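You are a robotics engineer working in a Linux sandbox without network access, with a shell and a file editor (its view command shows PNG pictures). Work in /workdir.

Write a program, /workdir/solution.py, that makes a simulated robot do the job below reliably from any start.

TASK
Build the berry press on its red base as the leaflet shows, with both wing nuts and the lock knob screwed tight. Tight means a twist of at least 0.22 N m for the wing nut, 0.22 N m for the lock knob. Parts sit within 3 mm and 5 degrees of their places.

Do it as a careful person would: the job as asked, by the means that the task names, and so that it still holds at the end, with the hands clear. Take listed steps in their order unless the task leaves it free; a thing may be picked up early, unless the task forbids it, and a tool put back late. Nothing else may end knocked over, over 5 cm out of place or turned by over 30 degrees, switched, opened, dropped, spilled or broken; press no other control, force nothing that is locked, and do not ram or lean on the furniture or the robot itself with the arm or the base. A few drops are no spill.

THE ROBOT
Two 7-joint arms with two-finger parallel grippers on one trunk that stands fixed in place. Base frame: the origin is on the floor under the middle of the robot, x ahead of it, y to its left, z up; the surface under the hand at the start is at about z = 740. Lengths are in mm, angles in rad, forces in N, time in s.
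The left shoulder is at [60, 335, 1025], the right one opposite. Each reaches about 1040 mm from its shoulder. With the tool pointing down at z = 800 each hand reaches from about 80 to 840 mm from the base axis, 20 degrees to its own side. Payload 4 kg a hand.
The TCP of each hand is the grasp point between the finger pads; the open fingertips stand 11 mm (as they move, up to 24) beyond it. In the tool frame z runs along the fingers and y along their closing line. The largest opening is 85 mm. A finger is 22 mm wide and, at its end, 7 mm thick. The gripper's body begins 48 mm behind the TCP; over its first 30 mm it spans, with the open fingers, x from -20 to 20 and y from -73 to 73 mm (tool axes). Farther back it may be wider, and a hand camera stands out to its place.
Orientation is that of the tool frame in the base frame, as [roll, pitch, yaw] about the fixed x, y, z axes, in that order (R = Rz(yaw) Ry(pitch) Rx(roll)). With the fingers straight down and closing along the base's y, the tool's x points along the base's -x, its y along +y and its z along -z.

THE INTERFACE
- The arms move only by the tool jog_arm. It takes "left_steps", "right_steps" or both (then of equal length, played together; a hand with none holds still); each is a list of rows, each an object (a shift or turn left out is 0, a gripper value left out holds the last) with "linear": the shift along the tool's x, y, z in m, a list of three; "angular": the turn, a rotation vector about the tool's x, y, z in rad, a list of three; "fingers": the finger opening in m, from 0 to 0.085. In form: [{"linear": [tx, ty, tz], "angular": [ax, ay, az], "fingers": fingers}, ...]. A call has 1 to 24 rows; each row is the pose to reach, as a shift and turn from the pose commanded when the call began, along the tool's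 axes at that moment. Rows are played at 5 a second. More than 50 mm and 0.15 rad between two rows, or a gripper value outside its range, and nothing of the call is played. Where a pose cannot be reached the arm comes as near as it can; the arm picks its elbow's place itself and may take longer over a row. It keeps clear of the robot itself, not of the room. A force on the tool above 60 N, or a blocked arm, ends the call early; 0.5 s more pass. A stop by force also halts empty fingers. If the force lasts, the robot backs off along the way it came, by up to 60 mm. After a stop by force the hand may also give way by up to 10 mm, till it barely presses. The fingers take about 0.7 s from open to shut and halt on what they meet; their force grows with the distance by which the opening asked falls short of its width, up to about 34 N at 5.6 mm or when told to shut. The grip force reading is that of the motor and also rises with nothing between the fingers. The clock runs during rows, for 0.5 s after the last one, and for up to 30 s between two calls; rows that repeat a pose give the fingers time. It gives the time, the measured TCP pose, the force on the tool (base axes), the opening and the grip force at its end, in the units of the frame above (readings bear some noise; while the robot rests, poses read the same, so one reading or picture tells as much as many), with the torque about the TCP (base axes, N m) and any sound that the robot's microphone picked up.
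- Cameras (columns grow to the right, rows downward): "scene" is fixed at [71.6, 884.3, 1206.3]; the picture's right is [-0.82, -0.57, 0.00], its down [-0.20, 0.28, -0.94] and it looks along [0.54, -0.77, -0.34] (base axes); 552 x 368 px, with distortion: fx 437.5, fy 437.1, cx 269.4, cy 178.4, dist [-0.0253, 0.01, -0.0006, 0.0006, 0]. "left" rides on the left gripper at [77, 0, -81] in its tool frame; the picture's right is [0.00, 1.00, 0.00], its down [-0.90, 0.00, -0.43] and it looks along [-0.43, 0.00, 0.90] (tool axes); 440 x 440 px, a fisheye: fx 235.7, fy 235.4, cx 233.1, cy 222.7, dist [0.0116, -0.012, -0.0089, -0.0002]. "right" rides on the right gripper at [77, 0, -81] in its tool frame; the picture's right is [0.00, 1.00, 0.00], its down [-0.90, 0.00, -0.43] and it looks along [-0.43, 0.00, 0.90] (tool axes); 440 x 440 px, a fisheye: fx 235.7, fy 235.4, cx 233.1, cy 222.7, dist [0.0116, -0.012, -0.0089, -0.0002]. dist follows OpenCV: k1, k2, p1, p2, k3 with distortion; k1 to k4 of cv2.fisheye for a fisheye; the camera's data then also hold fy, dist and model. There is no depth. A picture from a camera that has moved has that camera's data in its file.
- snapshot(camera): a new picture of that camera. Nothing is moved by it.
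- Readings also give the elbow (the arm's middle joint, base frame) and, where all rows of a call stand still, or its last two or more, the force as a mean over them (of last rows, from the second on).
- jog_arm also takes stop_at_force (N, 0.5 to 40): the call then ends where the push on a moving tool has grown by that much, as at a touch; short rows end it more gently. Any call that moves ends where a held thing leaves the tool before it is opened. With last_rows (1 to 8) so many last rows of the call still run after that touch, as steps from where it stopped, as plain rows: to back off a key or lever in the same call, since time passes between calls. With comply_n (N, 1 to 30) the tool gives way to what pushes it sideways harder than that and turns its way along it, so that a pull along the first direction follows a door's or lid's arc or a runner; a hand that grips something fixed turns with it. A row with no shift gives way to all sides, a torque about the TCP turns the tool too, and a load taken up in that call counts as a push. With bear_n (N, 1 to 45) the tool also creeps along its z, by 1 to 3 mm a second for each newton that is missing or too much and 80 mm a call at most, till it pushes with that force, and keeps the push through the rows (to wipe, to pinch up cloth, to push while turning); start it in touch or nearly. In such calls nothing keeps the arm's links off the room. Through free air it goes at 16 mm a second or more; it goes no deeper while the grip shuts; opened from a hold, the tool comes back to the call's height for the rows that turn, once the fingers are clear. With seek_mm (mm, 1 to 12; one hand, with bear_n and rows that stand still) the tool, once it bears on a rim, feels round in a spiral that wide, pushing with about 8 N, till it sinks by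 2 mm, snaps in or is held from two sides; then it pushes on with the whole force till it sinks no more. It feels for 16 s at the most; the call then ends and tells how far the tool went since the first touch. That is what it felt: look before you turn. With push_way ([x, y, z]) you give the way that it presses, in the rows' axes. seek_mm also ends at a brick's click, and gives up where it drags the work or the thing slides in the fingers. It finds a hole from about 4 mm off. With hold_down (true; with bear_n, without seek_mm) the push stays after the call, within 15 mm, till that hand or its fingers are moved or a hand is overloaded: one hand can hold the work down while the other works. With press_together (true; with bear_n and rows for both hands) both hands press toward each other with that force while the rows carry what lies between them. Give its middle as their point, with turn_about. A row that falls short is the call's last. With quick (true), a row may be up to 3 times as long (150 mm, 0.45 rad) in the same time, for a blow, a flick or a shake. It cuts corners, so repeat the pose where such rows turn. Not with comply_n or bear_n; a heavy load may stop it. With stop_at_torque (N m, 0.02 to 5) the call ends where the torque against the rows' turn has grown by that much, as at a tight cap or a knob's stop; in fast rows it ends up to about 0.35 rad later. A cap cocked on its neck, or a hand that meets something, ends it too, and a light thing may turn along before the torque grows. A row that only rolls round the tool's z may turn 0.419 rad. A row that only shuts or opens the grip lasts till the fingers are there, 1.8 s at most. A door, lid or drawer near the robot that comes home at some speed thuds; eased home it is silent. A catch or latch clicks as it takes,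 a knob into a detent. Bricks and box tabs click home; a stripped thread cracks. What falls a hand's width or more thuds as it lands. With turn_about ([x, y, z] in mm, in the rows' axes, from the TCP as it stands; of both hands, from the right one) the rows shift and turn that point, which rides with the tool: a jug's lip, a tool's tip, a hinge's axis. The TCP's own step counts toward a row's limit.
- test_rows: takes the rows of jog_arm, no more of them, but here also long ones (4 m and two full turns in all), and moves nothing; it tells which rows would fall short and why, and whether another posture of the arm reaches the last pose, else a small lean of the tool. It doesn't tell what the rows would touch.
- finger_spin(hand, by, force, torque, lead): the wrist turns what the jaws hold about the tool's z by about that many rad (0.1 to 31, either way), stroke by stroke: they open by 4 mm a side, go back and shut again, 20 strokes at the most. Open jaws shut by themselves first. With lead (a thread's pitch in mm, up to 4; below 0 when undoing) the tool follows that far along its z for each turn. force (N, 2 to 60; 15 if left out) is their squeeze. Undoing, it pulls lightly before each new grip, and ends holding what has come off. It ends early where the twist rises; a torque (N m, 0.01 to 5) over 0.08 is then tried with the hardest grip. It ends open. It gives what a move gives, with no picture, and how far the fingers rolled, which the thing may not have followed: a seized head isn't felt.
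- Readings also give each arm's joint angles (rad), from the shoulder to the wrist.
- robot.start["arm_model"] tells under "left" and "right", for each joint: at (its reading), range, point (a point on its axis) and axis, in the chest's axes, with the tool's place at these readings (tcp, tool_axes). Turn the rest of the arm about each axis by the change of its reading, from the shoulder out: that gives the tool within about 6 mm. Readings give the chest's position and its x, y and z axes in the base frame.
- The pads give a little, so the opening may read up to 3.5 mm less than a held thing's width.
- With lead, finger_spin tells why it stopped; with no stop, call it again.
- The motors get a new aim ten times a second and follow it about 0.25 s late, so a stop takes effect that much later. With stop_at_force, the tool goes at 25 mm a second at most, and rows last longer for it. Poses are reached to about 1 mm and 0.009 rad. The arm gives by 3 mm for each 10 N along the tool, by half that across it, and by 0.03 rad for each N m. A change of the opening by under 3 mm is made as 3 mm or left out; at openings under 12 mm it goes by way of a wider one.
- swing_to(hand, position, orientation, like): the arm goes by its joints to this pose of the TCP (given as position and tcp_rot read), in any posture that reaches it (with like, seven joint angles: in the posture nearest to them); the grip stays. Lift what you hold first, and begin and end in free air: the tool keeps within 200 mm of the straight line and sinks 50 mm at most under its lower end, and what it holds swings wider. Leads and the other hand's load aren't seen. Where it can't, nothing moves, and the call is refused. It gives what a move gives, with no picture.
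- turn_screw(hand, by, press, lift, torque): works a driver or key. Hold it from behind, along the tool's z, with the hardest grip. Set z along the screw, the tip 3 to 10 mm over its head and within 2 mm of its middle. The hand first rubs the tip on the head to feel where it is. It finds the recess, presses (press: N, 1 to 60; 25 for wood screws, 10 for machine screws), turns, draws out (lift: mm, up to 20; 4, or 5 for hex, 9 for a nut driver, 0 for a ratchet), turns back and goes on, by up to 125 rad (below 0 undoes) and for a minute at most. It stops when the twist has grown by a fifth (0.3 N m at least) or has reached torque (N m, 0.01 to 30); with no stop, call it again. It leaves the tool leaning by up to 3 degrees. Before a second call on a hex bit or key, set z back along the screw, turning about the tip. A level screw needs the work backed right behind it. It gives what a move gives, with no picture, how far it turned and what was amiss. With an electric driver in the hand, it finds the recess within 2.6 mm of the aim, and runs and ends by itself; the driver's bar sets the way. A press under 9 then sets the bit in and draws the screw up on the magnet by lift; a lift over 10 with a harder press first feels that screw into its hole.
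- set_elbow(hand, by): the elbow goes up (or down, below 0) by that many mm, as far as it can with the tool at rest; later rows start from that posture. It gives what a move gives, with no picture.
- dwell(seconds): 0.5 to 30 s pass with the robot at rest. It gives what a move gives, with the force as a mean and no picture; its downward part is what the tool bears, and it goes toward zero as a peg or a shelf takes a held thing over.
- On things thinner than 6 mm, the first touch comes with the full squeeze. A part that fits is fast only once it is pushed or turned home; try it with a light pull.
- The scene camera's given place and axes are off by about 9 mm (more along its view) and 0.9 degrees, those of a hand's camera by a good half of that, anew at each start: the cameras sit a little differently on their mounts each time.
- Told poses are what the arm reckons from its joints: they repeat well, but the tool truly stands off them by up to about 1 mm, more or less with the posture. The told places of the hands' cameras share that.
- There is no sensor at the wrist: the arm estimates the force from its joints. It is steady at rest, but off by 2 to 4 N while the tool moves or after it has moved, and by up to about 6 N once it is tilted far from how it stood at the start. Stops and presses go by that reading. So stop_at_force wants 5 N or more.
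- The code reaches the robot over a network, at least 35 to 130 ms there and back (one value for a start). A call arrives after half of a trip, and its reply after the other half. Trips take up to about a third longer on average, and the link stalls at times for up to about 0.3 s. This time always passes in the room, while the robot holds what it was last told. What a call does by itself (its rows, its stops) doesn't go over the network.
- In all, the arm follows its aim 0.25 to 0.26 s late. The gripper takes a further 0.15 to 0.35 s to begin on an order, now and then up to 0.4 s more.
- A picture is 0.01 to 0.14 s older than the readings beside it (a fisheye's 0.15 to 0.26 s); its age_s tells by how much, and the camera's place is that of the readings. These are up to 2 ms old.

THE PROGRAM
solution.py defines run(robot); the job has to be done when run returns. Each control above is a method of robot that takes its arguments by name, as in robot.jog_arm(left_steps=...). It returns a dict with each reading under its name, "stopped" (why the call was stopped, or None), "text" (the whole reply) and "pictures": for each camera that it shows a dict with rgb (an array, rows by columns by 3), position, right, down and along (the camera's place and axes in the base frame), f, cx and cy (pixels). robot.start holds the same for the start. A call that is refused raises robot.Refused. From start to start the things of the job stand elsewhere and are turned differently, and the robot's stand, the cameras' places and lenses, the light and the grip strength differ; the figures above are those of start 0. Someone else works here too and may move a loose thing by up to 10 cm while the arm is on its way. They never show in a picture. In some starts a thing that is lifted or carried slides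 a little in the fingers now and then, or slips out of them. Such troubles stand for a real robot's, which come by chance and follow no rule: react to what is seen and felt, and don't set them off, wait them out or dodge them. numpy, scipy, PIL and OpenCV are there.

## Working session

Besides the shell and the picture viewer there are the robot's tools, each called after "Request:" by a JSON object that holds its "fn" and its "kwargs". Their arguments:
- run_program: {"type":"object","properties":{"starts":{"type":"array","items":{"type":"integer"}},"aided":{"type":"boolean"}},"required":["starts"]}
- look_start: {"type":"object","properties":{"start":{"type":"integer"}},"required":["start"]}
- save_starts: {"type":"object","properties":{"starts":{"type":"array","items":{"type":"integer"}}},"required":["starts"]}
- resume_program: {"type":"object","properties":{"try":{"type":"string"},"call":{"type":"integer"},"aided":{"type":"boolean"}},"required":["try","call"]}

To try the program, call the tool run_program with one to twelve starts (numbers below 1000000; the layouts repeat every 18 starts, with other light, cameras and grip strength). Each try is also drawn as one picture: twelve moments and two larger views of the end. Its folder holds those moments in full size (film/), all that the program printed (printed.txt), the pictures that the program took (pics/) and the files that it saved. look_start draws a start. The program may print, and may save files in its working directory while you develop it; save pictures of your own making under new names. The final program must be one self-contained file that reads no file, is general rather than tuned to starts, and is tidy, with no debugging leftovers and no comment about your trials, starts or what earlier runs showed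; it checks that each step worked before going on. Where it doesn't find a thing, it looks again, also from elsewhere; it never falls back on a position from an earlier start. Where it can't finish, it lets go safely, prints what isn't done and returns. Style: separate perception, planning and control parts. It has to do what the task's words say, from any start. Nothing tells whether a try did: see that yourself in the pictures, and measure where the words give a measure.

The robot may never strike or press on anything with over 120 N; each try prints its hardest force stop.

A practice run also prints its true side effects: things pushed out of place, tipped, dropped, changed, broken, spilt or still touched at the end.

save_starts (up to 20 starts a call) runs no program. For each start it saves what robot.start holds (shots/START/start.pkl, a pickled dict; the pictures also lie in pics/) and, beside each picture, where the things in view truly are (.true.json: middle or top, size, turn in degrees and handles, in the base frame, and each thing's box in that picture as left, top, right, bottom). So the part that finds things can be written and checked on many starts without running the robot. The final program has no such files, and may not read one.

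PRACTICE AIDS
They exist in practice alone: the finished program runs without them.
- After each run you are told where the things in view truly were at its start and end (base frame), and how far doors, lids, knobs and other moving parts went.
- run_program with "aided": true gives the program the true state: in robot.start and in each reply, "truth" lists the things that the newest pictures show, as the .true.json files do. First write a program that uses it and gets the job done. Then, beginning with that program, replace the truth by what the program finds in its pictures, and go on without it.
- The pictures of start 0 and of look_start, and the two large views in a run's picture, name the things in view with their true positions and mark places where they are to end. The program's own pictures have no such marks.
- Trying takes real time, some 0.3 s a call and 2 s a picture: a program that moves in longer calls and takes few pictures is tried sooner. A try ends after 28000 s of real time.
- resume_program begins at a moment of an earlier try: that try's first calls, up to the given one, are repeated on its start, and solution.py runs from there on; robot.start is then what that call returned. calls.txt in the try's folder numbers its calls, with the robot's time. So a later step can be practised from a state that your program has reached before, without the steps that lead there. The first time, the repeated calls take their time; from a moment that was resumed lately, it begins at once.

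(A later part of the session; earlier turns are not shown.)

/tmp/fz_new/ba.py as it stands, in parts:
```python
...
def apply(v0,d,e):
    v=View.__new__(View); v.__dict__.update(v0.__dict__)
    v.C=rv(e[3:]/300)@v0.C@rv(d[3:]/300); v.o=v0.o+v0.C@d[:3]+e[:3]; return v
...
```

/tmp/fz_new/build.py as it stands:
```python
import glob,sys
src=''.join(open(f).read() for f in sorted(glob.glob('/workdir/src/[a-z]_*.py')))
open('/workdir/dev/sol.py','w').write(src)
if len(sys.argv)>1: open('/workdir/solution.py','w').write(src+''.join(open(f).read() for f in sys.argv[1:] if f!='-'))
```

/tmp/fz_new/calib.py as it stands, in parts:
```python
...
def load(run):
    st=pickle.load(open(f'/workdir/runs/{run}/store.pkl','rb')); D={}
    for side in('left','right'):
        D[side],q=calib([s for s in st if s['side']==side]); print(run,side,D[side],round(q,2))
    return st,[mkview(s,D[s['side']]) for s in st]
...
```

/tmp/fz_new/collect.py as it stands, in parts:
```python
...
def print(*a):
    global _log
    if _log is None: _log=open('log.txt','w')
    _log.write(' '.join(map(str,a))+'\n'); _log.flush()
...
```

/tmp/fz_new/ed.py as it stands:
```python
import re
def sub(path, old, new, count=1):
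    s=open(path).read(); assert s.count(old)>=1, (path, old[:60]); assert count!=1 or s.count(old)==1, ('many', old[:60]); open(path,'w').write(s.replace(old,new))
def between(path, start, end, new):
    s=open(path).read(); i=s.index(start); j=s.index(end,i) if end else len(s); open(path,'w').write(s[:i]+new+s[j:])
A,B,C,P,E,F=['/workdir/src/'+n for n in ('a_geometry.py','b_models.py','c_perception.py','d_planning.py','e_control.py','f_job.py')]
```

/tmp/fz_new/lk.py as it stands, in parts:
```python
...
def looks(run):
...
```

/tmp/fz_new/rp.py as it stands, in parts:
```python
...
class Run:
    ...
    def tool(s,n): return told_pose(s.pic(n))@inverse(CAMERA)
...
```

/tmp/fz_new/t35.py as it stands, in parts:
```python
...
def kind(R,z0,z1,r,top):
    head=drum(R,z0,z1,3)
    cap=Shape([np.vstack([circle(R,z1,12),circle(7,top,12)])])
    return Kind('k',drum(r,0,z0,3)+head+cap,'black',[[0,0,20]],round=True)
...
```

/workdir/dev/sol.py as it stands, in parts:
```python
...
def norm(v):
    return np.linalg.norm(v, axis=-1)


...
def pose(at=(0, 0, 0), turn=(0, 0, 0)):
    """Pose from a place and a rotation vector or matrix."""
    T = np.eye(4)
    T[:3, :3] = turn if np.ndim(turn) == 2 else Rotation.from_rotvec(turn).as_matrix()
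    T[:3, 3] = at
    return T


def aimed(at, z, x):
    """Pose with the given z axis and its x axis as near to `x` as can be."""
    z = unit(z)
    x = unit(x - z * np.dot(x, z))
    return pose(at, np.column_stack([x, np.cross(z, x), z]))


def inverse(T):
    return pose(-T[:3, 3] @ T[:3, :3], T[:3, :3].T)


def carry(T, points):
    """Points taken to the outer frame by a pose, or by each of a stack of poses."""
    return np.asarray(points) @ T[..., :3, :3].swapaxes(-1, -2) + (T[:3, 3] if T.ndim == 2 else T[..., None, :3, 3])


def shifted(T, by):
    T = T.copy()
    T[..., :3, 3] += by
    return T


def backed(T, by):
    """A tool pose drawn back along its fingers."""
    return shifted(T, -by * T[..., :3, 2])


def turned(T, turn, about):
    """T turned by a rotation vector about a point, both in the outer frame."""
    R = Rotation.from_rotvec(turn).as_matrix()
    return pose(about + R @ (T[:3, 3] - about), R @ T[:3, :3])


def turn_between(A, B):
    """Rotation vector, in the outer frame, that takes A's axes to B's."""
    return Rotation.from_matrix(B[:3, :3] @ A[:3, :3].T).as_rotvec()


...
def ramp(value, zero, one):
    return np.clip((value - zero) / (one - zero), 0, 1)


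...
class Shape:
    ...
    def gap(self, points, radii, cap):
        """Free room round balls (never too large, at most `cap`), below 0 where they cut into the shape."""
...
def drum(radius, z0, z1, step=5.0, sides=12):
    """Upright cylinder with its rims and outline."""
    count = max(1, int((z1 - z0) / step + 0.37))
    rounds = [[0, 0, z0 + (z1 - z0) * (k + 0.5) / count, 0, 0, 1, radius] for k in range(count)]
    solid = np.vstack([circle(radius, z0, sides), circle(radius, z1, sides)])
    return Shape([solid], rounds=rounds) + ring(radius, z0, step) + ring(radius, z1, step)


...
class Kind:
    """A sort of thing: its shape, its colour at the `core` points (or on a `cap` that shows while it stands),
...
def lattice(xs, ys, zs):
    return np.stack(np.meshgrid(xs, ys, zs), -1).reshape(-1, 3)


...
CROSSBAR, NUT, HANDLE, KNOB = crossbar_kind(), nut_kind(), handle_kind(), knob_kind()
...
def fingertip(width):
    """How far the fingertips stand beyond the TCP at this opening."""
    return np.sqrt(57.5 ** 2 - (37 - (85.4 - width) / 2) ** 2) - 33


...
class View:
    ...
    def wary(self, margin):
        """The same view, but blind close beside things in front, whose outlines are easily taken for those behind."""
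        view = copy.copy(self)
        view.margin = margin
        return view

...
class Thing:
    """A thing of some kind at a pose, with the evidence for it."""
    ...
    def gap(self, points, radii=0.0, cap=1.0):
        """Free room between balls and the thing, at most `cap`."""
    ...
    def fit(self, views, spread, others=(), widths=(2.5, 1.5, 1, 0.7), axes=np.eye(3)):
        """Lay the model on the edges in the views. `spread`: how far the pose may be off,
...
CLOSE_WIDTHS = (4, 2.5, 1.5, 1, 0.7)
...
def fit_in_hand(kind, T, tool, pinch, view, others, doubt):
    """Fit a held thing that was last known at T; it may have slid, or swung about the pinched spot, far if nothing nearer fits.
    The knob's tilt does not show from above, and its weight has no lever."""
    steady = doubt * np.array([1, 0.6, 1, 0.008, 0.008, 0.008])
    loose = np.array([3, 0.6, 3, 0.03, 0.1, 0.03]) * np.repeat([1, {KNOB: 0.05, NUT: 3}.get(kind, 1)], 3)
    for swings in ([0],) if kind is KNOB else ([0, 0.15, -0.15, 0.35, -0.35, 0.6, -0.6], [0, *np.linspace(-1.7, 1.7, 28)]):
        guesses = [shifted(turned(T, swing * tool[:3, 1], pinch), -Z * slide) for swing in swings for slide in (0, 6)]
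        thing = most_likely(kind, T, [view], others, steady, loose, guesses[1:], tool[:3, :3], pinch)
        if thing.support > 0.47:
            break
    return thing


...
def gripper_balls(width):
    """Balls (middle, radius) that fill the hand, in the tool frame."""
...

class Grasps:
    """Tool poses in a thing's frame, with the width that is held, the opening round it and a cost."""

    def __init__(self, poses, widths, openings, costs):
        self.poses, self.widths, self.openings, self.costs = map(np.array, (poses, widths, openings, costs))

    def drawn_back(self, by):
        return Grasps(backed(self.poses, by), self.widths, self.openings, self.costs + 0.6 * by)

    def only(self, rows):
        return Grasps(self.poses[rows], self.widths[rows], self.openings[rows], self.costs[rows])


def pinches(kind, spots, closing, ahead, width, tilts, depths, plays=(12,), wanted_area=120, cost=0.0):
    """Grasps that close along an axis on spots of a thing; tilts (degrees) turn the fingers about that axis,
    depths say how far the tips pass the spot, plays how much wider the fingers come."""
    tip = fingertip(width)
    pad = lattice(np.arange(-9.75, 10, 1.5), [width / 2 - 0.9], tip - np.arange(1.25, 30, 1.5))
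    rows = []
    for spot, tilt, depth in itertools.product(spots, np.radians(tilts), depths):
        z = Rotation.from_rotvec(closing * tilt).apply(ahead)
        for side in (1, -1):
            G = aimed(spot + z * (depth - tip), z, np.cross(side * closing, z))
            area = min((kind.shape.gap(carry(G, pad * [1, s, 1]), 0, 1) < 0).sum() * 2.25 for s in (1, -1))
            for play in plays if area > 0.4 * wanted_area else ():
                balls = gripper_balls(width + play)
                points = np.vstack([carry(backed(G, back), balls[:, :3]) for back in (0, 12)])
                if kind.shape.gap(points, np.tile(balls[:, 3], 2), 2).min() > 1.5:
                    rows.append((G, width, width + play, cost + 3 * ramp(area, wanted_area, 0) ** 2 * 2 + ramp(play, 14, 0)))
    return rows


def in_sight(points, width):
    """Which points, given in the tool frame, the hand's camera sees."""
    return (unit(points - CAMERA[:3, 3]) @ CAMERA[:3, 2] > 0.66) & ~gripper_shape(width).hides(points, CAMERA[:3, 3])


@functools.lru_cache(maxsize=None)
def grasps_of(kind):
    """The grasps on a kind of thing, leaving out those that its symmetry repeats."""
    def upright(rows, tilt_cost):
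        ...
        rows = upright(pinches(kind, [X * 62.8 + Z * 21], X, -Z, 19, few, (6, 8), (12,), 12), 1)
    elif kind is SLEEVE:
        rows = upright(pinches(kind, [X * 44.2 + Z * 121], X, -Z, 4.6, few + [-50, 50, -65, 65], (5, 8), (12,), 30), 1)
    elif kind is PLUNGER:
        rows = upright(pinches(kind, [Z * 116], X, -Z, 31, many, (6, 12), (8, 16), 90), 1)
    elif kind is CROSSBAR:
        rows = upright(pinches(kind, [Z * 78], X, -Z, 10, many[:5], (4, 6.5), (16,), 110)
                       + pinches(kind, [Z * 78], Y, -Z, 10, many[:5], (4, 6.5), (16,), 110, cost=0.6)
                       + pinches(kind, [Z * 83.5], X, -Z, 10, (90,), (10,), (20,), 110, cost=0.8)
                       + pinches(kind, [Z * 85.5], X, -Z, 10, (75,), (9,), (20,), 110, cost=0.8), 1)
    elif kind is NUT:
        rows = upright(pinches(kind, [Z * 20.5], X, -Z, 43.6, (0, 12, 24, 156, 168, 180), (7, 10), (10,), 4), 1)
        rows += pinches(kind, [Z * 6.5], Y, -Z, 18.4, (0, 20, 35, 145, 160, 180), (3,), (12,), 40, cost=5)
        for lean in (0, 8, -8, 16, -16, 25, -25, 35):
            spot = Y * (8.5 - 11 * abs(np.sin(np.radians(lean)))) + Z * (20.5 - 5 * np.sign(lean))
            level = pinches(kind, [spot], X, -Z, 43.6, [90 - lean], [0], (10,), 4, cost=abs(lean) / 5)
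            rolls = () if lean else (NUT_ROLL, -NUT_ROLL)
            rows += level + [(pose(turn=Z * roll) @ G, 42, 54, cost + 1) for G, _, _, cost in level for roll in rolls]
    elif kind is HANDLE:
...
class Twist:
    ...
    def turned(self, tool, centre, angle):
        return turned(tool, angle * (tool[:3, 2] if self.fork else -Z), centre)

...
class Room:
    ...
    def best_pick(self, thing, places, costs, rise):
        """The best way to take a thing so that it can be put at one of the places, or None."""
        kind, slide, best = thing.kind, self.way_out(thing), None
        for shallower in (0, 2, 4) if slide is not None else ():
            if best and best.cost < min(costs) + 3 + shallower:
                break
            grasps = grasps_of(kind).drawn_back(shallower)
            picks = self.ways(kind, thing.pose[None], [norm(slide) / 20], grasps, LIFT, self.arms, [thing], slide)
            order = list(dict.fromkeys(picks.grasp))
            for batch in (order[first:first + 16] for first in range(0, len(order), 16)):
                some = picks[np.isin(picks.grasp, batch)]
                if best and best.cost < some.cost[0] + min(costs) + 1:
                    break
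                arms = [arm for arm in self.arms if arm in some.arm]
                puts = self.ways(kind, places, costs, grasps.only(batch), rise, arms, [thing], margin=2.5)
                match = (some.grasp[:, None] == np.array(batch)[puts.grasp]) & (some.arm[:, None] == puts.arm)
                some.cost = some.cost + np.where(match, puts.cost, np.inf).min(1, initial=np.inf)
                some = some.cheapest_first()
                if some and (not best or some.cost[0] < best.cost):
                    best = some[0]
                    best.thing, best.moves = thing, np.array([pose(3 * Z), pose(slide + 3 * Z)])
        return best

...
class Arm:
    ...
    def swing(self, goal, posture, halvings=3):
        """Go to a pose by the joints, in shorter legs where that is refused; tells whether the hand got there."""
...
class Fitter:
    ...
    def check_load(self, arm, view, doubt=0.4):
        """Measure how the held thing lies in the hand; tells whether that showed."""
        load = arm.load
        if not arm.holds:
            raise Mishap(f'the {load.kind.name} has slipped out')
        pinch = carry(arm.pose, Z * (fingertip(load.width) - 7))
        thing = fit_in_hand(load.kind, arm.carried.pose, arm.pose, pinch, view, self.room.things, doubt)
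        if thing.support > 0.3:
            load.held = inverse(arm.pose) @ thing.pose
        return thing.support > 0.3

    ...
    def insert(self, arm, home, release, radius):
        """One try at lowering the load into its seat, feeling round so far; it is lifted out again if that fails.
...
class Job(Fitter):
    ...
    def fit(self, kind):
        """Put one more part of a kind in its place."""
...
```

View /workdir/view/a.png

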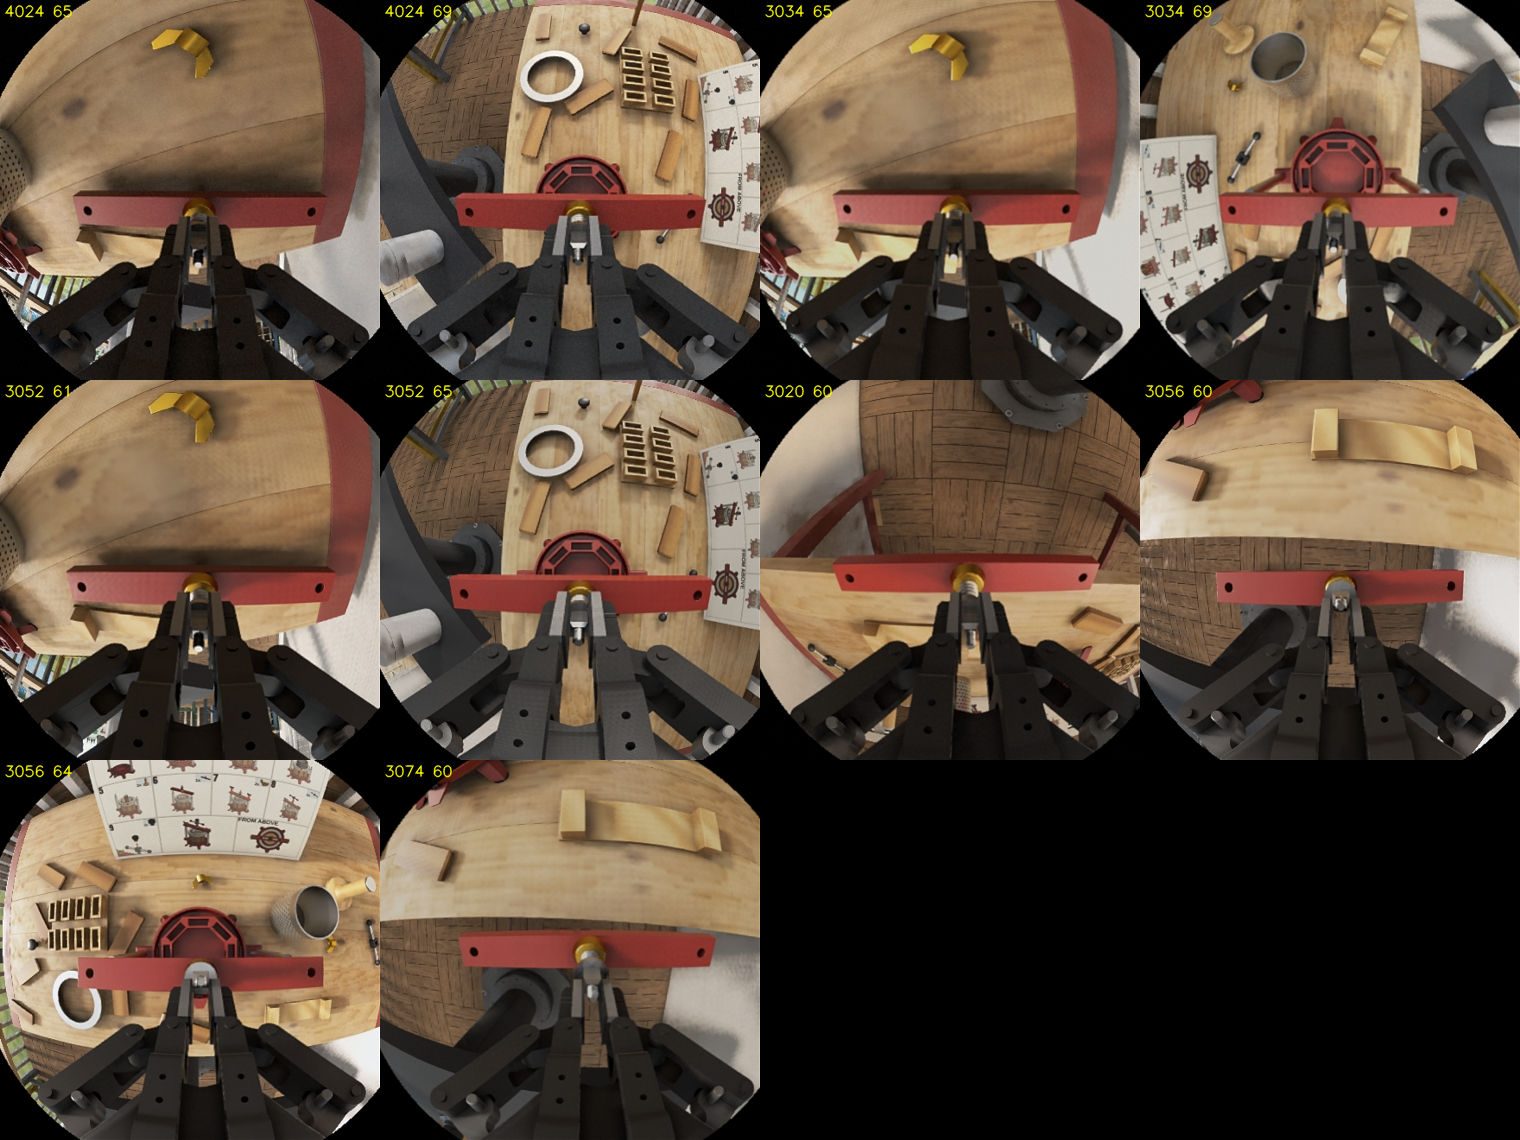

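```bash
cd /workdir/dev; cat > r11.py <<'E'
from lk import *
from dry import Fake
import dry,importlib
for s in (3020,3074,3056,4024,3034,3052):
  for L in [L for L in looks(f'022_start{s}') if L['load']][:2]:
    v=L['view']; tool=L['tool']; T=tool@L['load'][1]; pinch=carry(tool,Z*(fingertip(10)-7))
    t=fit_in_hand(CROSSBAR,T,tool,pinch,v,L['things'],1.2)
    G=inverse(t.pose)@tool
    print(s,L['call'],'support',round(t.support,2),'tilt',np.degrees(np.arccos(t.pose[2,2])).round(),'pinch in bar',carry(inverse(t.pose),pinch),'tip',carry(G,Z*fingertip(10)),'tool z',G[:3,2],'low',carry(t.pose,CROSSBAR.corners)[:,2].min().round(1))
    R=[]
    for sw in np.arange(-1.8,1.8,.1):
      for dx in (-8,0,8):
        for dz in (-8,0,8):
          g=shifted(turned(T,sw*tool[:3,1],pinch),tool[:3,:3]@[dx,0,dz])
          if g[2,2]>.5: R.append(Thing(CROSSBAR,g).fit([v.wary(6)],[3,.6,3,.03,.1,.03],L['things'],CLOSE_WIDTHS,tool[:3,:3]))
    R.sort(key=lambda t:-t.support); keep=[]
    for b in R:
        if len(keep)<3 and all(norm(turn_between(b.pose,k.pose))>.12 for k in keep): keep.append(b); print('     wide',round(b.support,2),'tilt',np.degrees(np.arccos(b.pose[2,2])).round(),'pinch in bar',carry(inverse(b.pose),pinch),'tool z',(inverse(b.pose)@tool)[:3,2],'low',carry(b.pose,CROSSBAR.corners)[:,2].min().round(1))
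E
python3 r11.py; cat /tmp/fz_new/out.txt | wc -l; cat /tmp/fz_old/out.txt | wc -l
```

```text
3020 60 support 0.52 tilt 12.0 pinch in bar [-0.07  7.76 81.33] tip [-0.03  7.3  74.35] tool z [ 0.01 -0.07 -1.  ] low 736.9
     wide 0.67 tilt 9.0 pinch in bar [ 1.33 10.87 80.47] tool z [-0.   -0.12 -0.99] low 737.4
     wide 0.53 tilt 47.0 pinch in bar [-0.51  4.1  92.55] tool z [ 0.    0.52 -0.85] low 751.3
     wide 0.45 tilt 17.0 pinch in bar [ 0.24  2.57 81.95] tool z [ 0.    0.02 -1.  ] low 736.6
3074 60 support 0.63 tilt 13.0 pinch in bar [ 0.42  9.21 81.2 ] tip [ 0.41  8.91 74.2 ] tool z [-0.   -0.04 -1.  ] low 737.5
     wide 0.63 tilt 13.0 pinch in bar [ 0.46  9.12 81.23] tool z [-0.   -0.04 -1.  ] low 737.5
     wide 0.43 tilt 14.0 pinch in bar [ 0.75  2.08 95.87] tool z [-0.01 -0.49 -0.87] low 721.0
     wide 0.42 tilt 28.0 pinch in bar [ 1.33 -6.61 81.45] tool z [-0.01  0.22 -0.98] low 737.8
3056 60 support 0.72 tilt 7.0 pinch in bar [ 0.41 10.7  79.56] tip [ 0.36  8.09 73.06] tool z [-0.01 -0.37 -0.93] low 734.5
     wide 0.73 tilt 7.0 pinch in bar [ 0.34 10.75 79.57] tool z [-0.01 -0.37 -0.93] low 734.5
     wide 0.51 tilt 15.0 pinch in bar [ 0.   11.96 78.08] tool z [ 0.01 -0.5  -0.87] low 735.3
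     wide 0.48 tilt 3.0 pinch in bar [ 1.08  2.46 79.75] tool z [-0.01 -0.21 -0.98] low 735.7
3056 64 support 0.77 tilt 6.0 pinch in bar [ 0.56 10.35 78.58] tip [ 0.54  7.05 72.41] tool z [-0.   -0.47 -0.88] low 954.7
     wide 0.77 tilt 6.0 pinch in bar [ 0.56 10.34 78.63] tool z [-0.   -0.47 -0.88] low 954.7
     wide 0.59 tilt 2.0 pinch in bar [-0.53  3.47 79.47] tool z [ 0.01 -0.35 -0.94] low 955.2
     wide 0.46 tilt 15.0 pinch in bar [-0.07 11.82 77.05] tool z [ 0.02 -0.59 -0.8 ] low 955.5
4024 65 support 0.52 tilt 40.0 pinch in bar [ 0.77 -5.64 82.05] tip [ 0.74 -2.65 75.72] tool z [-0.    0.43 -0.9 ] low 744.7
     wide 0.72 tilt 20.0 pinch in bar [-0.47 10.75 81.29] tool z [ 0.    0.09 -1.  ] low 740.6
     wide 0.54 tilt 51.0 pinch in bar [-0.21 11.38 86.33] tool z [-0.    0.59 -0.81] low 764.6
     wide 0.54 tilt 41.0 pinch in bar [ 0.96 -6.97 81.43] tool z [-0.01  0.45 -0.89] low 745.3
4024 69 support 0.51 tilt 2.0 pinch in bar [-0.25 -5.15 83.66] tip [-0.26 -1.96 77.43] tool z [-0.    0.46 -0.89] low 954.6
     wide 0.73 tilt 17.0 pinch in bar [-0.57 11.02 82.8 ] tool z [-0.    0.14 -0.99] low 954.2
     wide 0.54 tilt 2.0 pinch in bar [-0.84 -9.23 71.46] tool z [ 0.03  0.44 -0.9 ] low 966.8
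     wide 0.51 tilt 9.0 pinch in bar [ 0.62  1.81 83.34] tool z [-0.01  0.28 -0.96] low 954.9
3034 65 support 0.5 tilt 27.0 pinch in bar [ 0.82  4.52 83.53] tip [ 0.78  5.95 76.68] tool z [-0.01  0.2  -0.98] low 740.9
     wide 0.69 tilt 21.0 pinch in bar [-0.52 10.05 82.65] tool z [ 0.    0.11 -0.99] low 740.6
     wide 0.54 tilt 46.0 pinch in bar [ -1.47 -11.78  81.88] tool z [ 0.01  0.51 -0.86] low 746.1
     wide 0.49 tilt 38.0 pinch in bar [-1.31 -4.27 82.93] tool z [ 0.01  0.39 -0.92] low 744.4
3034 69 support 0.66 tilt 1.0 pinch in bar [ 0.75  9.13 89.33] tip [ 0.64 10.52 82.47] tool z [-0.02  0.2  -0.98] low 949.7
     wide 0.69 tilt 2.0 pinch in bar [ 1.16 10.25 89.58] tool z [-0.02  0.18 -0.98] low 949.2
     wide 0.51 tilt 15.0 pinch in bar [ 1.17 -5.86 89.89] tool z [-0.02  0.45 -0.89] low 949.0
     wide 0.51 tilt 24.0 pinch in bar [ 0.42 12.72 85.21] tool z [ 0.    0.58 -0.81] low 963.5
3052 61 support 0.52 tilt 40.0 pinch in bar [-0.05 -5.71 81.9 ] tip [-0.04 -2.76 75.56] tool z [ 0.    0.42 -0.91] low 744.7
     wide 0.69 tilt 18.0 pinch in bar [-0.29 12.13 80.69] tool z [ 0.    0.06 -1.  ] low 740.6
     wide 0.51 tilt 40.0 pinch in bar [-0.04 -5.66 81.51] tool z [ 0.    0.42 -0.91] low 745.0
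     wide 0.47 tilt 49.0 pinch in bar [-0.01 13.15 89.54] tool z [ 0.    0.56 -0.83] low 761.3
3052 65 support 0.5 tilt 2.0 pinch in bar [-0.83 -5.63 78.47] tip [-0.88 -2.42 72.25] tool z [-0.01  0.46 -0.89] low 959.1
     wide 0.58 tilt 10.0 pinch in bar [-0.77  8.31 83.7 ] tool z [ 0.    0.26 -0.97] low 952.9
     wide 0.53 tilt 3.0 pinch in bar [-1.18 -2.41 76.78] tool z [ 0.03  0.4  -0.91] low 960.9
     wide 0.49 tilt 12.0 pinch in bar [ -0.47 -13.6   74.86] tool z [ 0.    0.61 -0.79] low 960.4
71
70
```

```bash
cd /workdir; python3 - <<'E'
import sys; sys.path.insert(0,'dev')
from ed import *
between(P,"class Grasps:","def in_sight(",'''class Grasps:
    """Tool poses in a thing's frame, with the width that is held, the opening round it and a cost.
    `hung` are these poses once the thing is lifted; they differ where it swings in the fingers."""

    def __init__(self, poses, widths, openings, costs, hung=None):
        self.poses, self.widths, self.openings, self.costs = map(np.array, (poses, widths, openings, costs))
        self.hung = self.poses if hung is None else np.array(hung)

    def drawn_back(self, by):
        return Grasps(backed(self.poses, by), self.widths, self.openings, self.costs + 0.6 * by, backed(self.hung, by))

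    def only(self, rows):
        return Grasps(self.poses[rows], self.widths[rows], self.openings[rows], self.costs[rows], self.hung[rows])

    def lifted(self):
        return Grasps(self.hung, self.widths, self.openings, self.costs)


def bearing(kind, G, width):
    """For each pad, those of its points (tool frame, 1.5 mm apart) that bear on a thing in the grasp G."""
    pad = lattice(np.arange(-9.75, 10, 1.5), [width / 2 - 0.9], fingertip(width) - np.arange(1.25, 30, 1.5))
    return [points[kind.shape.gap(carry(G, points), 0, 1) < 0] for points in (pad, pad * [1, -1, 1])]


def pivot(kind, G, width):
    """The spot between the pads (tool frame) about which a thing in the grasp G can swing."""
    return np.vstack([*bearing(kind, G, width), Z * (fingertip(width) - 7)]).mean(0) * [1, 0, 1]


def pinches(kind, spots, closing, ahead, width, tilts, depths, plays=(12,), wanted_area=120, cost=0.0):
    """Grasps that close along an axis on spots of a thing; tilts (degrees) turn the fingers about that axis,
    depths say how far the tips pass the spot, plays how much wider the fingers come."""
    rows = []
    for spot, tilt, depth in itertools.product(spots, np.radians(tilts), depths):
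        z = Rotation.from_rotvec(closing * tilt).apply(ahead)
        for side in (1, -1):
            G = aimed(spot + z * (depth - fingertip(width)), z, np.cross(side * closing, z))
            area = 2.25 * min(map(len, bearing(kind, G, width)))
            for play in plays if area > 0.4 * wanted_area else ():
                balls = gripper_balls(width + play)
                points = np.vstack([carry(backed(G, back), balls[:, :3]) for back in (0, 12)])
                if kind.shape.gap(points, np.tile(balls[:, 3], 2), 2).min() > 1.5:
                    rows.append((G, width, width + play, cost + 3 * ramp(area, wanted_area, 0) ** 2 * 2 + ramp(play, 14, 0)))
    return rows


''')
sub(P,'''                       + pinches(kind, [Z * 83.5], X, -Z, 10, (90,), (10,), (20,), 110, cost=0.8)
                       + pinches(kind, [Z * 85.5], X, -Z, 10, (75,), (9,), (20,), 110, cost=0.8), 1)
''','''                       + pinches(kind, [Z * 83.5], X, -Z, 10, (90,), (5.5,), (20,), 110, cost=0.8)
                       + pinches(kind, [Z * 84.7], X, -Z, 10, (75,), (7,), (20,), 110, cost=0.8), 1)
        # A bar that lies on its side is taken by its square with the pads' corners, so that it can swing down past the collar.
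        rows = [(G, *more, turned(G, -X * 1.45 * (G[2, 2] > -0.5), carry(G, pivot(kind, G, 10)))) for G, *more in rows]
''')
sub(P,"grasps.only(batch), rise, arms, [thing], margin=2.5)","grasps.only(batch).lifted(), rise, arms, [thing], margin=2.5)")
sub(F,'''        pinch = carry(arm.pose, Z * (fingertip(load.width) - 7))
''','''        pinch = carry(arm.pose, pivot(load.kind, inverse(load.held), load.width))
''')
sub(C,'''        if thing.support > 0.47:
''','''        if thing.support > (0.65 if kind is CROSSBAR else 0.47):
''')
E
cd dev; python3 build.py; python3 - <<'E'
from rp import *
g=grasps_of(CROSSBAR)
for T,H,w,c in zip(g.poses,g.hung,g.widths,g.costs):
    if -T[2,2]<.5: 
        b=gripper_balls(10); col=Thing(Kind('c',drum(11,66,70,3),None,[0,0,0]),np.eye(4)); p=carry(T,pivot(CROSSBAR,T,10))
        print(T[:3,3].round(1),T[:3,2].round(2),w,round(c,2),'pivot',p,pivot(CROSSBAR,T,10),'hung',H[:3,2],carry(H,Z*fingertip(10)),'gaps to collar',[col.gap(carry(turned(T,-X*a,p),b[:,:3]),b[:,3],9).min().round(1) for a in np.arange(0,1.6,.2)])
E
cat > r12.py <<'E'
from lk import *
cv2.setNumThreads(1)
for s in (3020,3074,3056,4024,3034,3052):
  for L in [L for L in looks(f'022_start{s}') if L['load']][:1]:
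    v=L['view']; tool=L['tool']; T=tool@L['load'][1]; pinch=carry(tool,pivot(CROSSBAR,inverse(L['load'][1]),10)); t0=time.process_time()
    t=fit_in_hand(CROSSBAR,T,tool,pinch,v,L['things'],1.2)
    G=inverse(t.pose)@tool
    print(s,L['call'],'support',round(t.support,2),'tilt',np.degrees(np.arccos(t.pose[2,2])).round(),'tip',carry(G,Z*fingertip(10)),'tool z',G[:3,2],'low',carry(t.pose,CROSSBAR.corners)[:,2].min().round(1),time.process_time()-t0)
E
python3 r12.py
```

```text
[  0.  -19.   83.5] [ 0.  1. -0.] 10 2.37 pivot [ 0.   -0.26 79.04] [-4.46  0.   18.73] hung [ 0.    0.12 -0.99] [ 0.    4.86 73.86] gaps to collar [np.float64(2.5), np.float64(1.5), np.float64(0.8), np.float64(0.4), np.float64(0.4), np.float64(0.7), np.float64(1.3), np.float64(2.3)]
[  0.  -19.   83.5] [ 0.  1. -0.] 10 2.37 pivot [ 0.   -0.26 79.04] [ 4.46  0.   18.73] hung [ 0.    0.12 -0.99] [ 0.    4.86 73.86] gaps to collar [np.float64(2.5), np.float64(1.5), np.float64(0.8), np.float64(0.4), np.float64(0.4), np.float64(0.7), np.float64(1.3), np.float64(2.3)]
[  0.  -16.9  89.2] [ 0.    0.97 -0.26] 10 2.11 pivot [ 0.    0.11 79.61] [-4.89  0.   18.92] hung [ 0.   -0.14 -0.99] [ 0.    4.16 73.4 ] gaps to collar [np.float64(2.3), np.float64(1.7), np.float64(1.4), np.float64(1.4), np.float64(1.8), np.float64(2.4), np.float64(3.4), np.float64(3.0)]
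[  0.  -16.9  89.2] [ 0.    0.97 -0.26] 10 2.11 pivot [ 0.    0.11 79.61] [ 4.89  0.   18.92] hung [ 0.   -0.14 -0.99] [ 0.    4.16 73.4 ] gaps to collar [np.float64(2.3), np.float64(1.7), np.float64(1.4), np.float64(1.4), np.float64(1.8), np.float64(2.4), np.float64(3.4), np.float64(3.0)]
3020 60 support 0.66 tilt 9.0 tip [-0.19 10.03 73.68] tool z [ 0.01 -0.12 -0.99] low 737.2 2.024127592
3074 60 support 0.63 tilt 13.0 tip [ 0.43  8.9  74.19] tool z [-0.   -0.04 -1.  ] low 737.5 2.6384620549999998
3056 60 support 0.73 tilt 7.0 tip [ 0.26  8.14 72.97] tool z [-0.01 -0.37 -0.93] low 734.6 0.7178390009999998
4024 65 support 0.71 tilt 21.0 tip [-0.37 11.02 74.44] tool z [ 0.    0.1  -0.99] low 740.7 2.0871636439999994
3034 65 support 0.68 tilt 21.0 tip [ 0.96 10.5  75.76] tool z [-0.01  0.12 -0.99] low 740.7 2.1665804079999997
3052 61 support 0.48 tilt 25.0 tip [-0.44  6.64 74.69] tool z [ 0.    0.17 -0.99] low 740.9 2.1037612590000005
```

```bash
cd /workdir; ls; ls runs | tail -20; ps aux | grep python | head; for d in /tmp/fz_new /tmp/fz_old; do echo $d; wc -l $d/out.txt; grep -c STUCK $d/out.txt; done; wc -l src/*.py
```

```text
dev
pics
runs
shots
solution.py
src
start0
view
018_start3076
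019_start4014
019_start4015
019_start4016
019_start4017
019_start4018
019_start4019
019_start4020
019_start4021
019_start4022
019_start4023
019_start4024
019_start4025
021_start4020
022_start3020
022_start3034
022_start3052
022_start3056
022_start3074
022_start4024
agent    16503  0.0  0.0   4320  2624 ?        S    23:40   0:00 grep python
/tmp/fz_new
103 /tmp/fz_new/out.txt
0
/tmp/fz_old
103 /tmp/fz_old/out.txt
0
   244 src/a_geometry.py
   197 src/b_models.py
   657 src/c_perception.py
   794 src/d_planning.py
   260 src/e_control.py
   493 src/f_job.py
  2645 total
```

```bash
cd /workdir; tail -5 /tmp/fz_new/out.txt; cat dev/x6.py; cat dev/wrap.py
```

```text
ok 98 L11 move wing nut tilt90 at[ 437. -196.] base271 moves 3 cpu 2 
ok 99 L1 drop hoop tilt0 at[473. 120.] base188 moves 2 cpu 3 
ok 100 L9 drop crossbar tilt90 at[ 716. -204.] base284 moves 2 cpu 2 
ok 101 L17 drop handle tilt0 at[813.  74.] base286 moves 2 cpu 2 
ok 102 L0 drop hoop tilt0 at[494. 236.] base262 moves 2 cpu 3 


def plan(job):
    job.lookout.first_survey()
    job.clear_ground = lambda: False
    job.fit(CROSSBAR)


# ---------------- dev wrapper (never in the final program) ----------------
import os, pickle, time, traceback, warnings, glob
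warnings.simplefilter('ignore')
np.set_printoptions(suppress=True, precision=1, linewidth=250)
START = int(os.getcwd().split('start')[1].split('_')[0]) if 'start' in os.getcwd() else -1
KINDS = {k.name: k for k in [*STOCK, LEAFLET, TABLE]}
NAMES = {'base':'base','stave':'stave','hoop':'hoop','sleeve':'sleeve','plunger':'plunger','crossbar':'crossbar','nut':'wing nut','handle':'handle','knob':'lock knob','rack':'rack','rest':'rest'}
class D: n = 0; t = 0; truth = []; job = None; looks = []; depth = 0; resume = None; all_truth = {}; t0 = time.process_time()
def log(*a):
    with open('log.txt', 'a') as f: print(f'[{D.n} {D.t:.0f}s]', *a, file=f)
def tilt(T): return round(np.degrees(np.arccos(np.clip(-T[2, 2], -1, 1))))
def vs(thing):
    c = [t for t in D.truth if NAMES.get(t['name'].split()[-1]) == thing.kind.name]
    if not c: return 'no truth'
    t = min(c, key=lambda t: norm(t['centre'] - thing.middle))
    yaw = np.degrees(np.arctan2(thing.pose[1, 0], thing.pose[0, 0]))
    return f"est-true {thing.middle - t['centre']} tilt {np.degrees(np.arccos(np.clip(thing.pose[2,2],-1,1))):.0f}/{t['tilt']} yaw {yaw:.0f}/{t['yaw']:.0f}"
class Proxy:
    def __init__(s, robot): s.r = robot; s.Refused = robot.Refused; s.start = robot.start
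    def __getattr__(s, name):
        def call(**kw):
            reply = getattr(s.r, name)(**kw)
            D.n += 1; D.t = reply.get('time_s', D.t); D.reply = reply
            if reply.get('truth'): D.truth = reply['truth']
            side = kw.get('hand') or ('left' if 'left_steps' in kw else 'right' if 'right_steps' in kw else None)
            with open('calls.log', 'a') as f:
                opts = {k: (np.round(v, 2).tolist() if not isinstance(v, (str, bool)) else v) for k, v in kw.items() if 'steps' not in k and k not in ('like', 'orientation')}
                more = ''
                if side:
                    g = lambda k: np.array(reply[f'{side}_{k}'])
                    more = f"{side[0]} {len(kw.get(side + '_steps', []))} p{g('position')} F{g('contact_force')} M{g('moment').tolist()} w{g('gripper_width')}/{g('grasp_force')} q7 {g('joint angles')[6]}"
                print(D.n, f'{D.t:.1f}', name, opts or '', more, (reply.get('stopped') or '')[:110], file=f)
            return reply
        return call
def things_state(things): return [(t.kind.name, t.pose.copy(), t.support, t.colour, t.shown) for t in things]
def save_state(job, name):
    st = dict(call=D.n, start={k: v for k, v in job.arms[0].robot.start.items() if k != 'truth'}, table=job.room.table.pose, things=things_state(job.room.things),
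              fitted=[job.room.things.index(t) for t in job.fitted if t in job.room.things], tight=[job.room.things.index(t) for t in job.tight], views=[t.views[:3] if t not in job.fitted else [] for t in job.room.things],
              arms=[(a.mount, a.gain, a.parked, None, a.load and (a.load.kind.name, a.load.held, a.load.width, a.load.opening)) for a in job.arms])
    st['views'] = [[v.__dict__ for v in vs_] for vs_ in st['views']]
    pickle.dump(st, open(f'state_{D.n}.pkl', 'wb')); log('STATE', name, f'cpu {time.process_time() - D.t0:.0f}')
def load_state(robot, st):
    now = robot.start; robot.start = st['start']; job = Job(robot); D.n = st['call']
    job.room.table.pose = st['table']
    for (n, T, su, co, sh), views in zip(st['things'], st['views']):
        t = Thing(KINDS[n], T); t.support, t.colour, t.shown = su, co, sh; job.room.things.append(t)
        for d in views: v = View.__new__(View); v.__dict__.update(d); v.margin = 0.; t.views.append(v)
    job.fitted.extend(job.room.things[k] for k in st['fitted']); job.tight.extend(job.room.things[k] for k in st['tight'])
    for a, (m, g, p, aim, load) in zip(job.arms, st['arms']):
        a.mount, a.gain, a.parked = m, g, p
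        a.load = load and Load(KINDS[load[0]], *load[1:], np.eye(4)); a.rest()
    return job
def after(cls, name, say):
    old = getattr(cls, name)
    def new(*a, **k):
        r = old(*a, **k); m = say(r, *a, **k)
        if m: log(m)
        return r
    setattr(cls, name, new)
def before(cls, name, say):
    old = getattr(cls, name)
    def new(*a, **k):
        m = say(*a, **k)
        if m: log(m)
        return old(*a, **k)
    setattr(cls, name, new)
def keep_look(view, arm):
    arm.rest()
    d = {k: v for k, v in view.__dict__.items()}
    d['rgb'] = cv2.imencode('.png', view.rgb)[1]
    pickle.dump(dict(call=D.n, view=d, side=arm.side, tool=arm.pose, things=things_state(D.job.room.things), truth=D.truth,
                     load=arm.load and (arm.load.kind.name, arm.load.held, arm.load.width)), open('looks.pkl', 'ab'))
after(Arm, 'look', keep_look)
before(Mishap, '__init__', lambda s, m: 'MISHAP ' + m)
before(Job, 'fetch', lambda s, p: f'FETCH {p.thing.kind.name} at {p.thing.middle} {p.arm.side} tilt {tilt(p.tool)} w {p.width} cost {p.cost:.1f} direct {getattr(p, "direct", None)} moves {len(p.moves)} {(p.moves[-1] @ p.tool - p.tool)[:3, 3]}')
after(Job, 'confirm', lambda r, s, arm, t: f' confirm moved {norm(carry(r, t.middle) - t.middle):.1f} turn {np.degrees(norm(turn_between(np.eye(4), r))):.1f} {vs(t)}')
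_fih = fit_in_hand
def fit_in_hand(kind, T, tool, *a, **k):
    t = _fih(kind, T, tool, *a, **k)
    log(f' in hand support {t.support:.2f} shown {t.shown:.2f} moved {(t.middle - carry(T, kind.middle)) @ tool[:3, :3]} turn {np.degrees(turn_between(T, t.pose)) @ tool[:3, :3]} {vs(t)}'); return t
_fst = fit_standing
def fit_standing(kind, T, *a):
    t = _fst(kind, T, *a); log(f' press support {t.support:.2f} shown {t.shown:.2f} moved {t.middle - carry(T, kind.middle)} {vs(t)}'); return t
_fot = fit_on_thread
def fit_on_thread(kind, T, *a):
    t = _fot(kind, T, *a); log(f' on thread score {t.score:.2f} shown {t.shown:.2f} moved {t.middle - carry(T, kind.middle)} {vs(t)}'); return t
_wr = Job.wrench
def _wrench(arm, o):
    n = D.n; r = _wr(arm, o); log(f' WRENCH {r} calls {D.n - n} {vs([t for t in D.job.fitted if t.kind is NUT][-1])}'); return r
Job.wrench = staticmethod(_wrench)
before(Job, 'find_on_thread', lambda s, arm, t, top, doubt: f' turns {s.turns[t]:.1f}' + ' DOUBT' * int(doubt))
def _cap(s, *a, **k):
    if D.t > 3600: raise Stuck('dev time cap')
before(Job, 'advance', _cap)
before(Room, 'way_to_the_open', lambda s, arm, w: f'TO THE OPEN {arm.side} {arm.posture}')
after(Room, 'hemmed_in', lambda r, s, t, b: r and f'HEMMED {t.kind.name} {t.middle}')
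before(Job, 'release', lambda s, arm, *a: f' release at {arm.carried.middle} tool tilt {tilt(arm.pose)} F {D.reply.get(arm.side + "_contact_force")}')
before(Job, 'set_down', lambda s, arm, *a: 'SET DOWN')
before(Lookout, 'search_near', lambda s, spot, *a: f'SEARCH NEAR {spot}')
before(Lookout, 'search_everywhere', lambda s, kind: f'SEARCH EVERYWHERE {kind.name}')
after(Lookout, 'search', lambda r, s, *a: f' missing { {k.name: n for k, n in s.missing.items()} }')
_fos = fit_on_seat
def fit_on_seat(kind, T, views, others):
    t = _fos(kind, T, views, others); log(f' on seat support {t.support:.2f} shown {t.shown:.2f} views {len(views)} misfit {misfit(kind, t.pose, T):.2f} moved {t.middle - carry(T, kind.middle)} {vs(t)}'); return t
before(Job, 'shove', lambda s, p: f'SHOVE {p.thing.kind.name} at {p.thing.middle} {p.arm.side} tilt {tilt(p.tool)} slide {p.moves[-1][:3, 3]} to {carry(p.end, p.thing.kind.middle)}')
after(Room, 'best_twist', lambda p, *a: f'TWIST {p and (p.arm.side, tilt(p.tool), p.posture)}')
after(Arm, 'seek', lambda r, s, radius: f' SEEK {radius} {(s.stopped or "")[30:60]}')
after(Job, 'fit', lambda r, s, kind: save_state(s, kind.name))
after(Lookout, 'first_survey', lambda r, s: save_state(D.job, 'survey'))
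def plan(job): job.build()
def summary():
    L = open('log.txt').read().splitlines()
    print(' | '.join((l.split('] ', 1)[1].replace('MISHAP ', '').replace('the ', '').strip()[:34] if 'left the tool' not in l else 'SLIP') for l in L if 'MISHAP' in l or ' turns' in l or 'DROP' in l)[:500], f'| {D.t:.0f}s')
def run(robot):
    cv2.setNumThreads(1)
    robot = Proxy(robot)
    try:
        if D.resume:
            job = D.job = load_state(robot, pickle.load(open(D.resume, 'rb')))
            Lookout.first_survey = lambda s: None
        else:
            job = D.job = Job(robot)
        plan(job)
        job.withdraw()
    except Stuck as e:
        log('STUCK', e); print('STUCK', e); job.withdraw()
    except Exception:
        log(traceback.format_exc()); print('CRASH', traceback.format_exc()[-300:])
    log(f'END cpu {time.process_time() - D.t0:.0f}'); summary()
```

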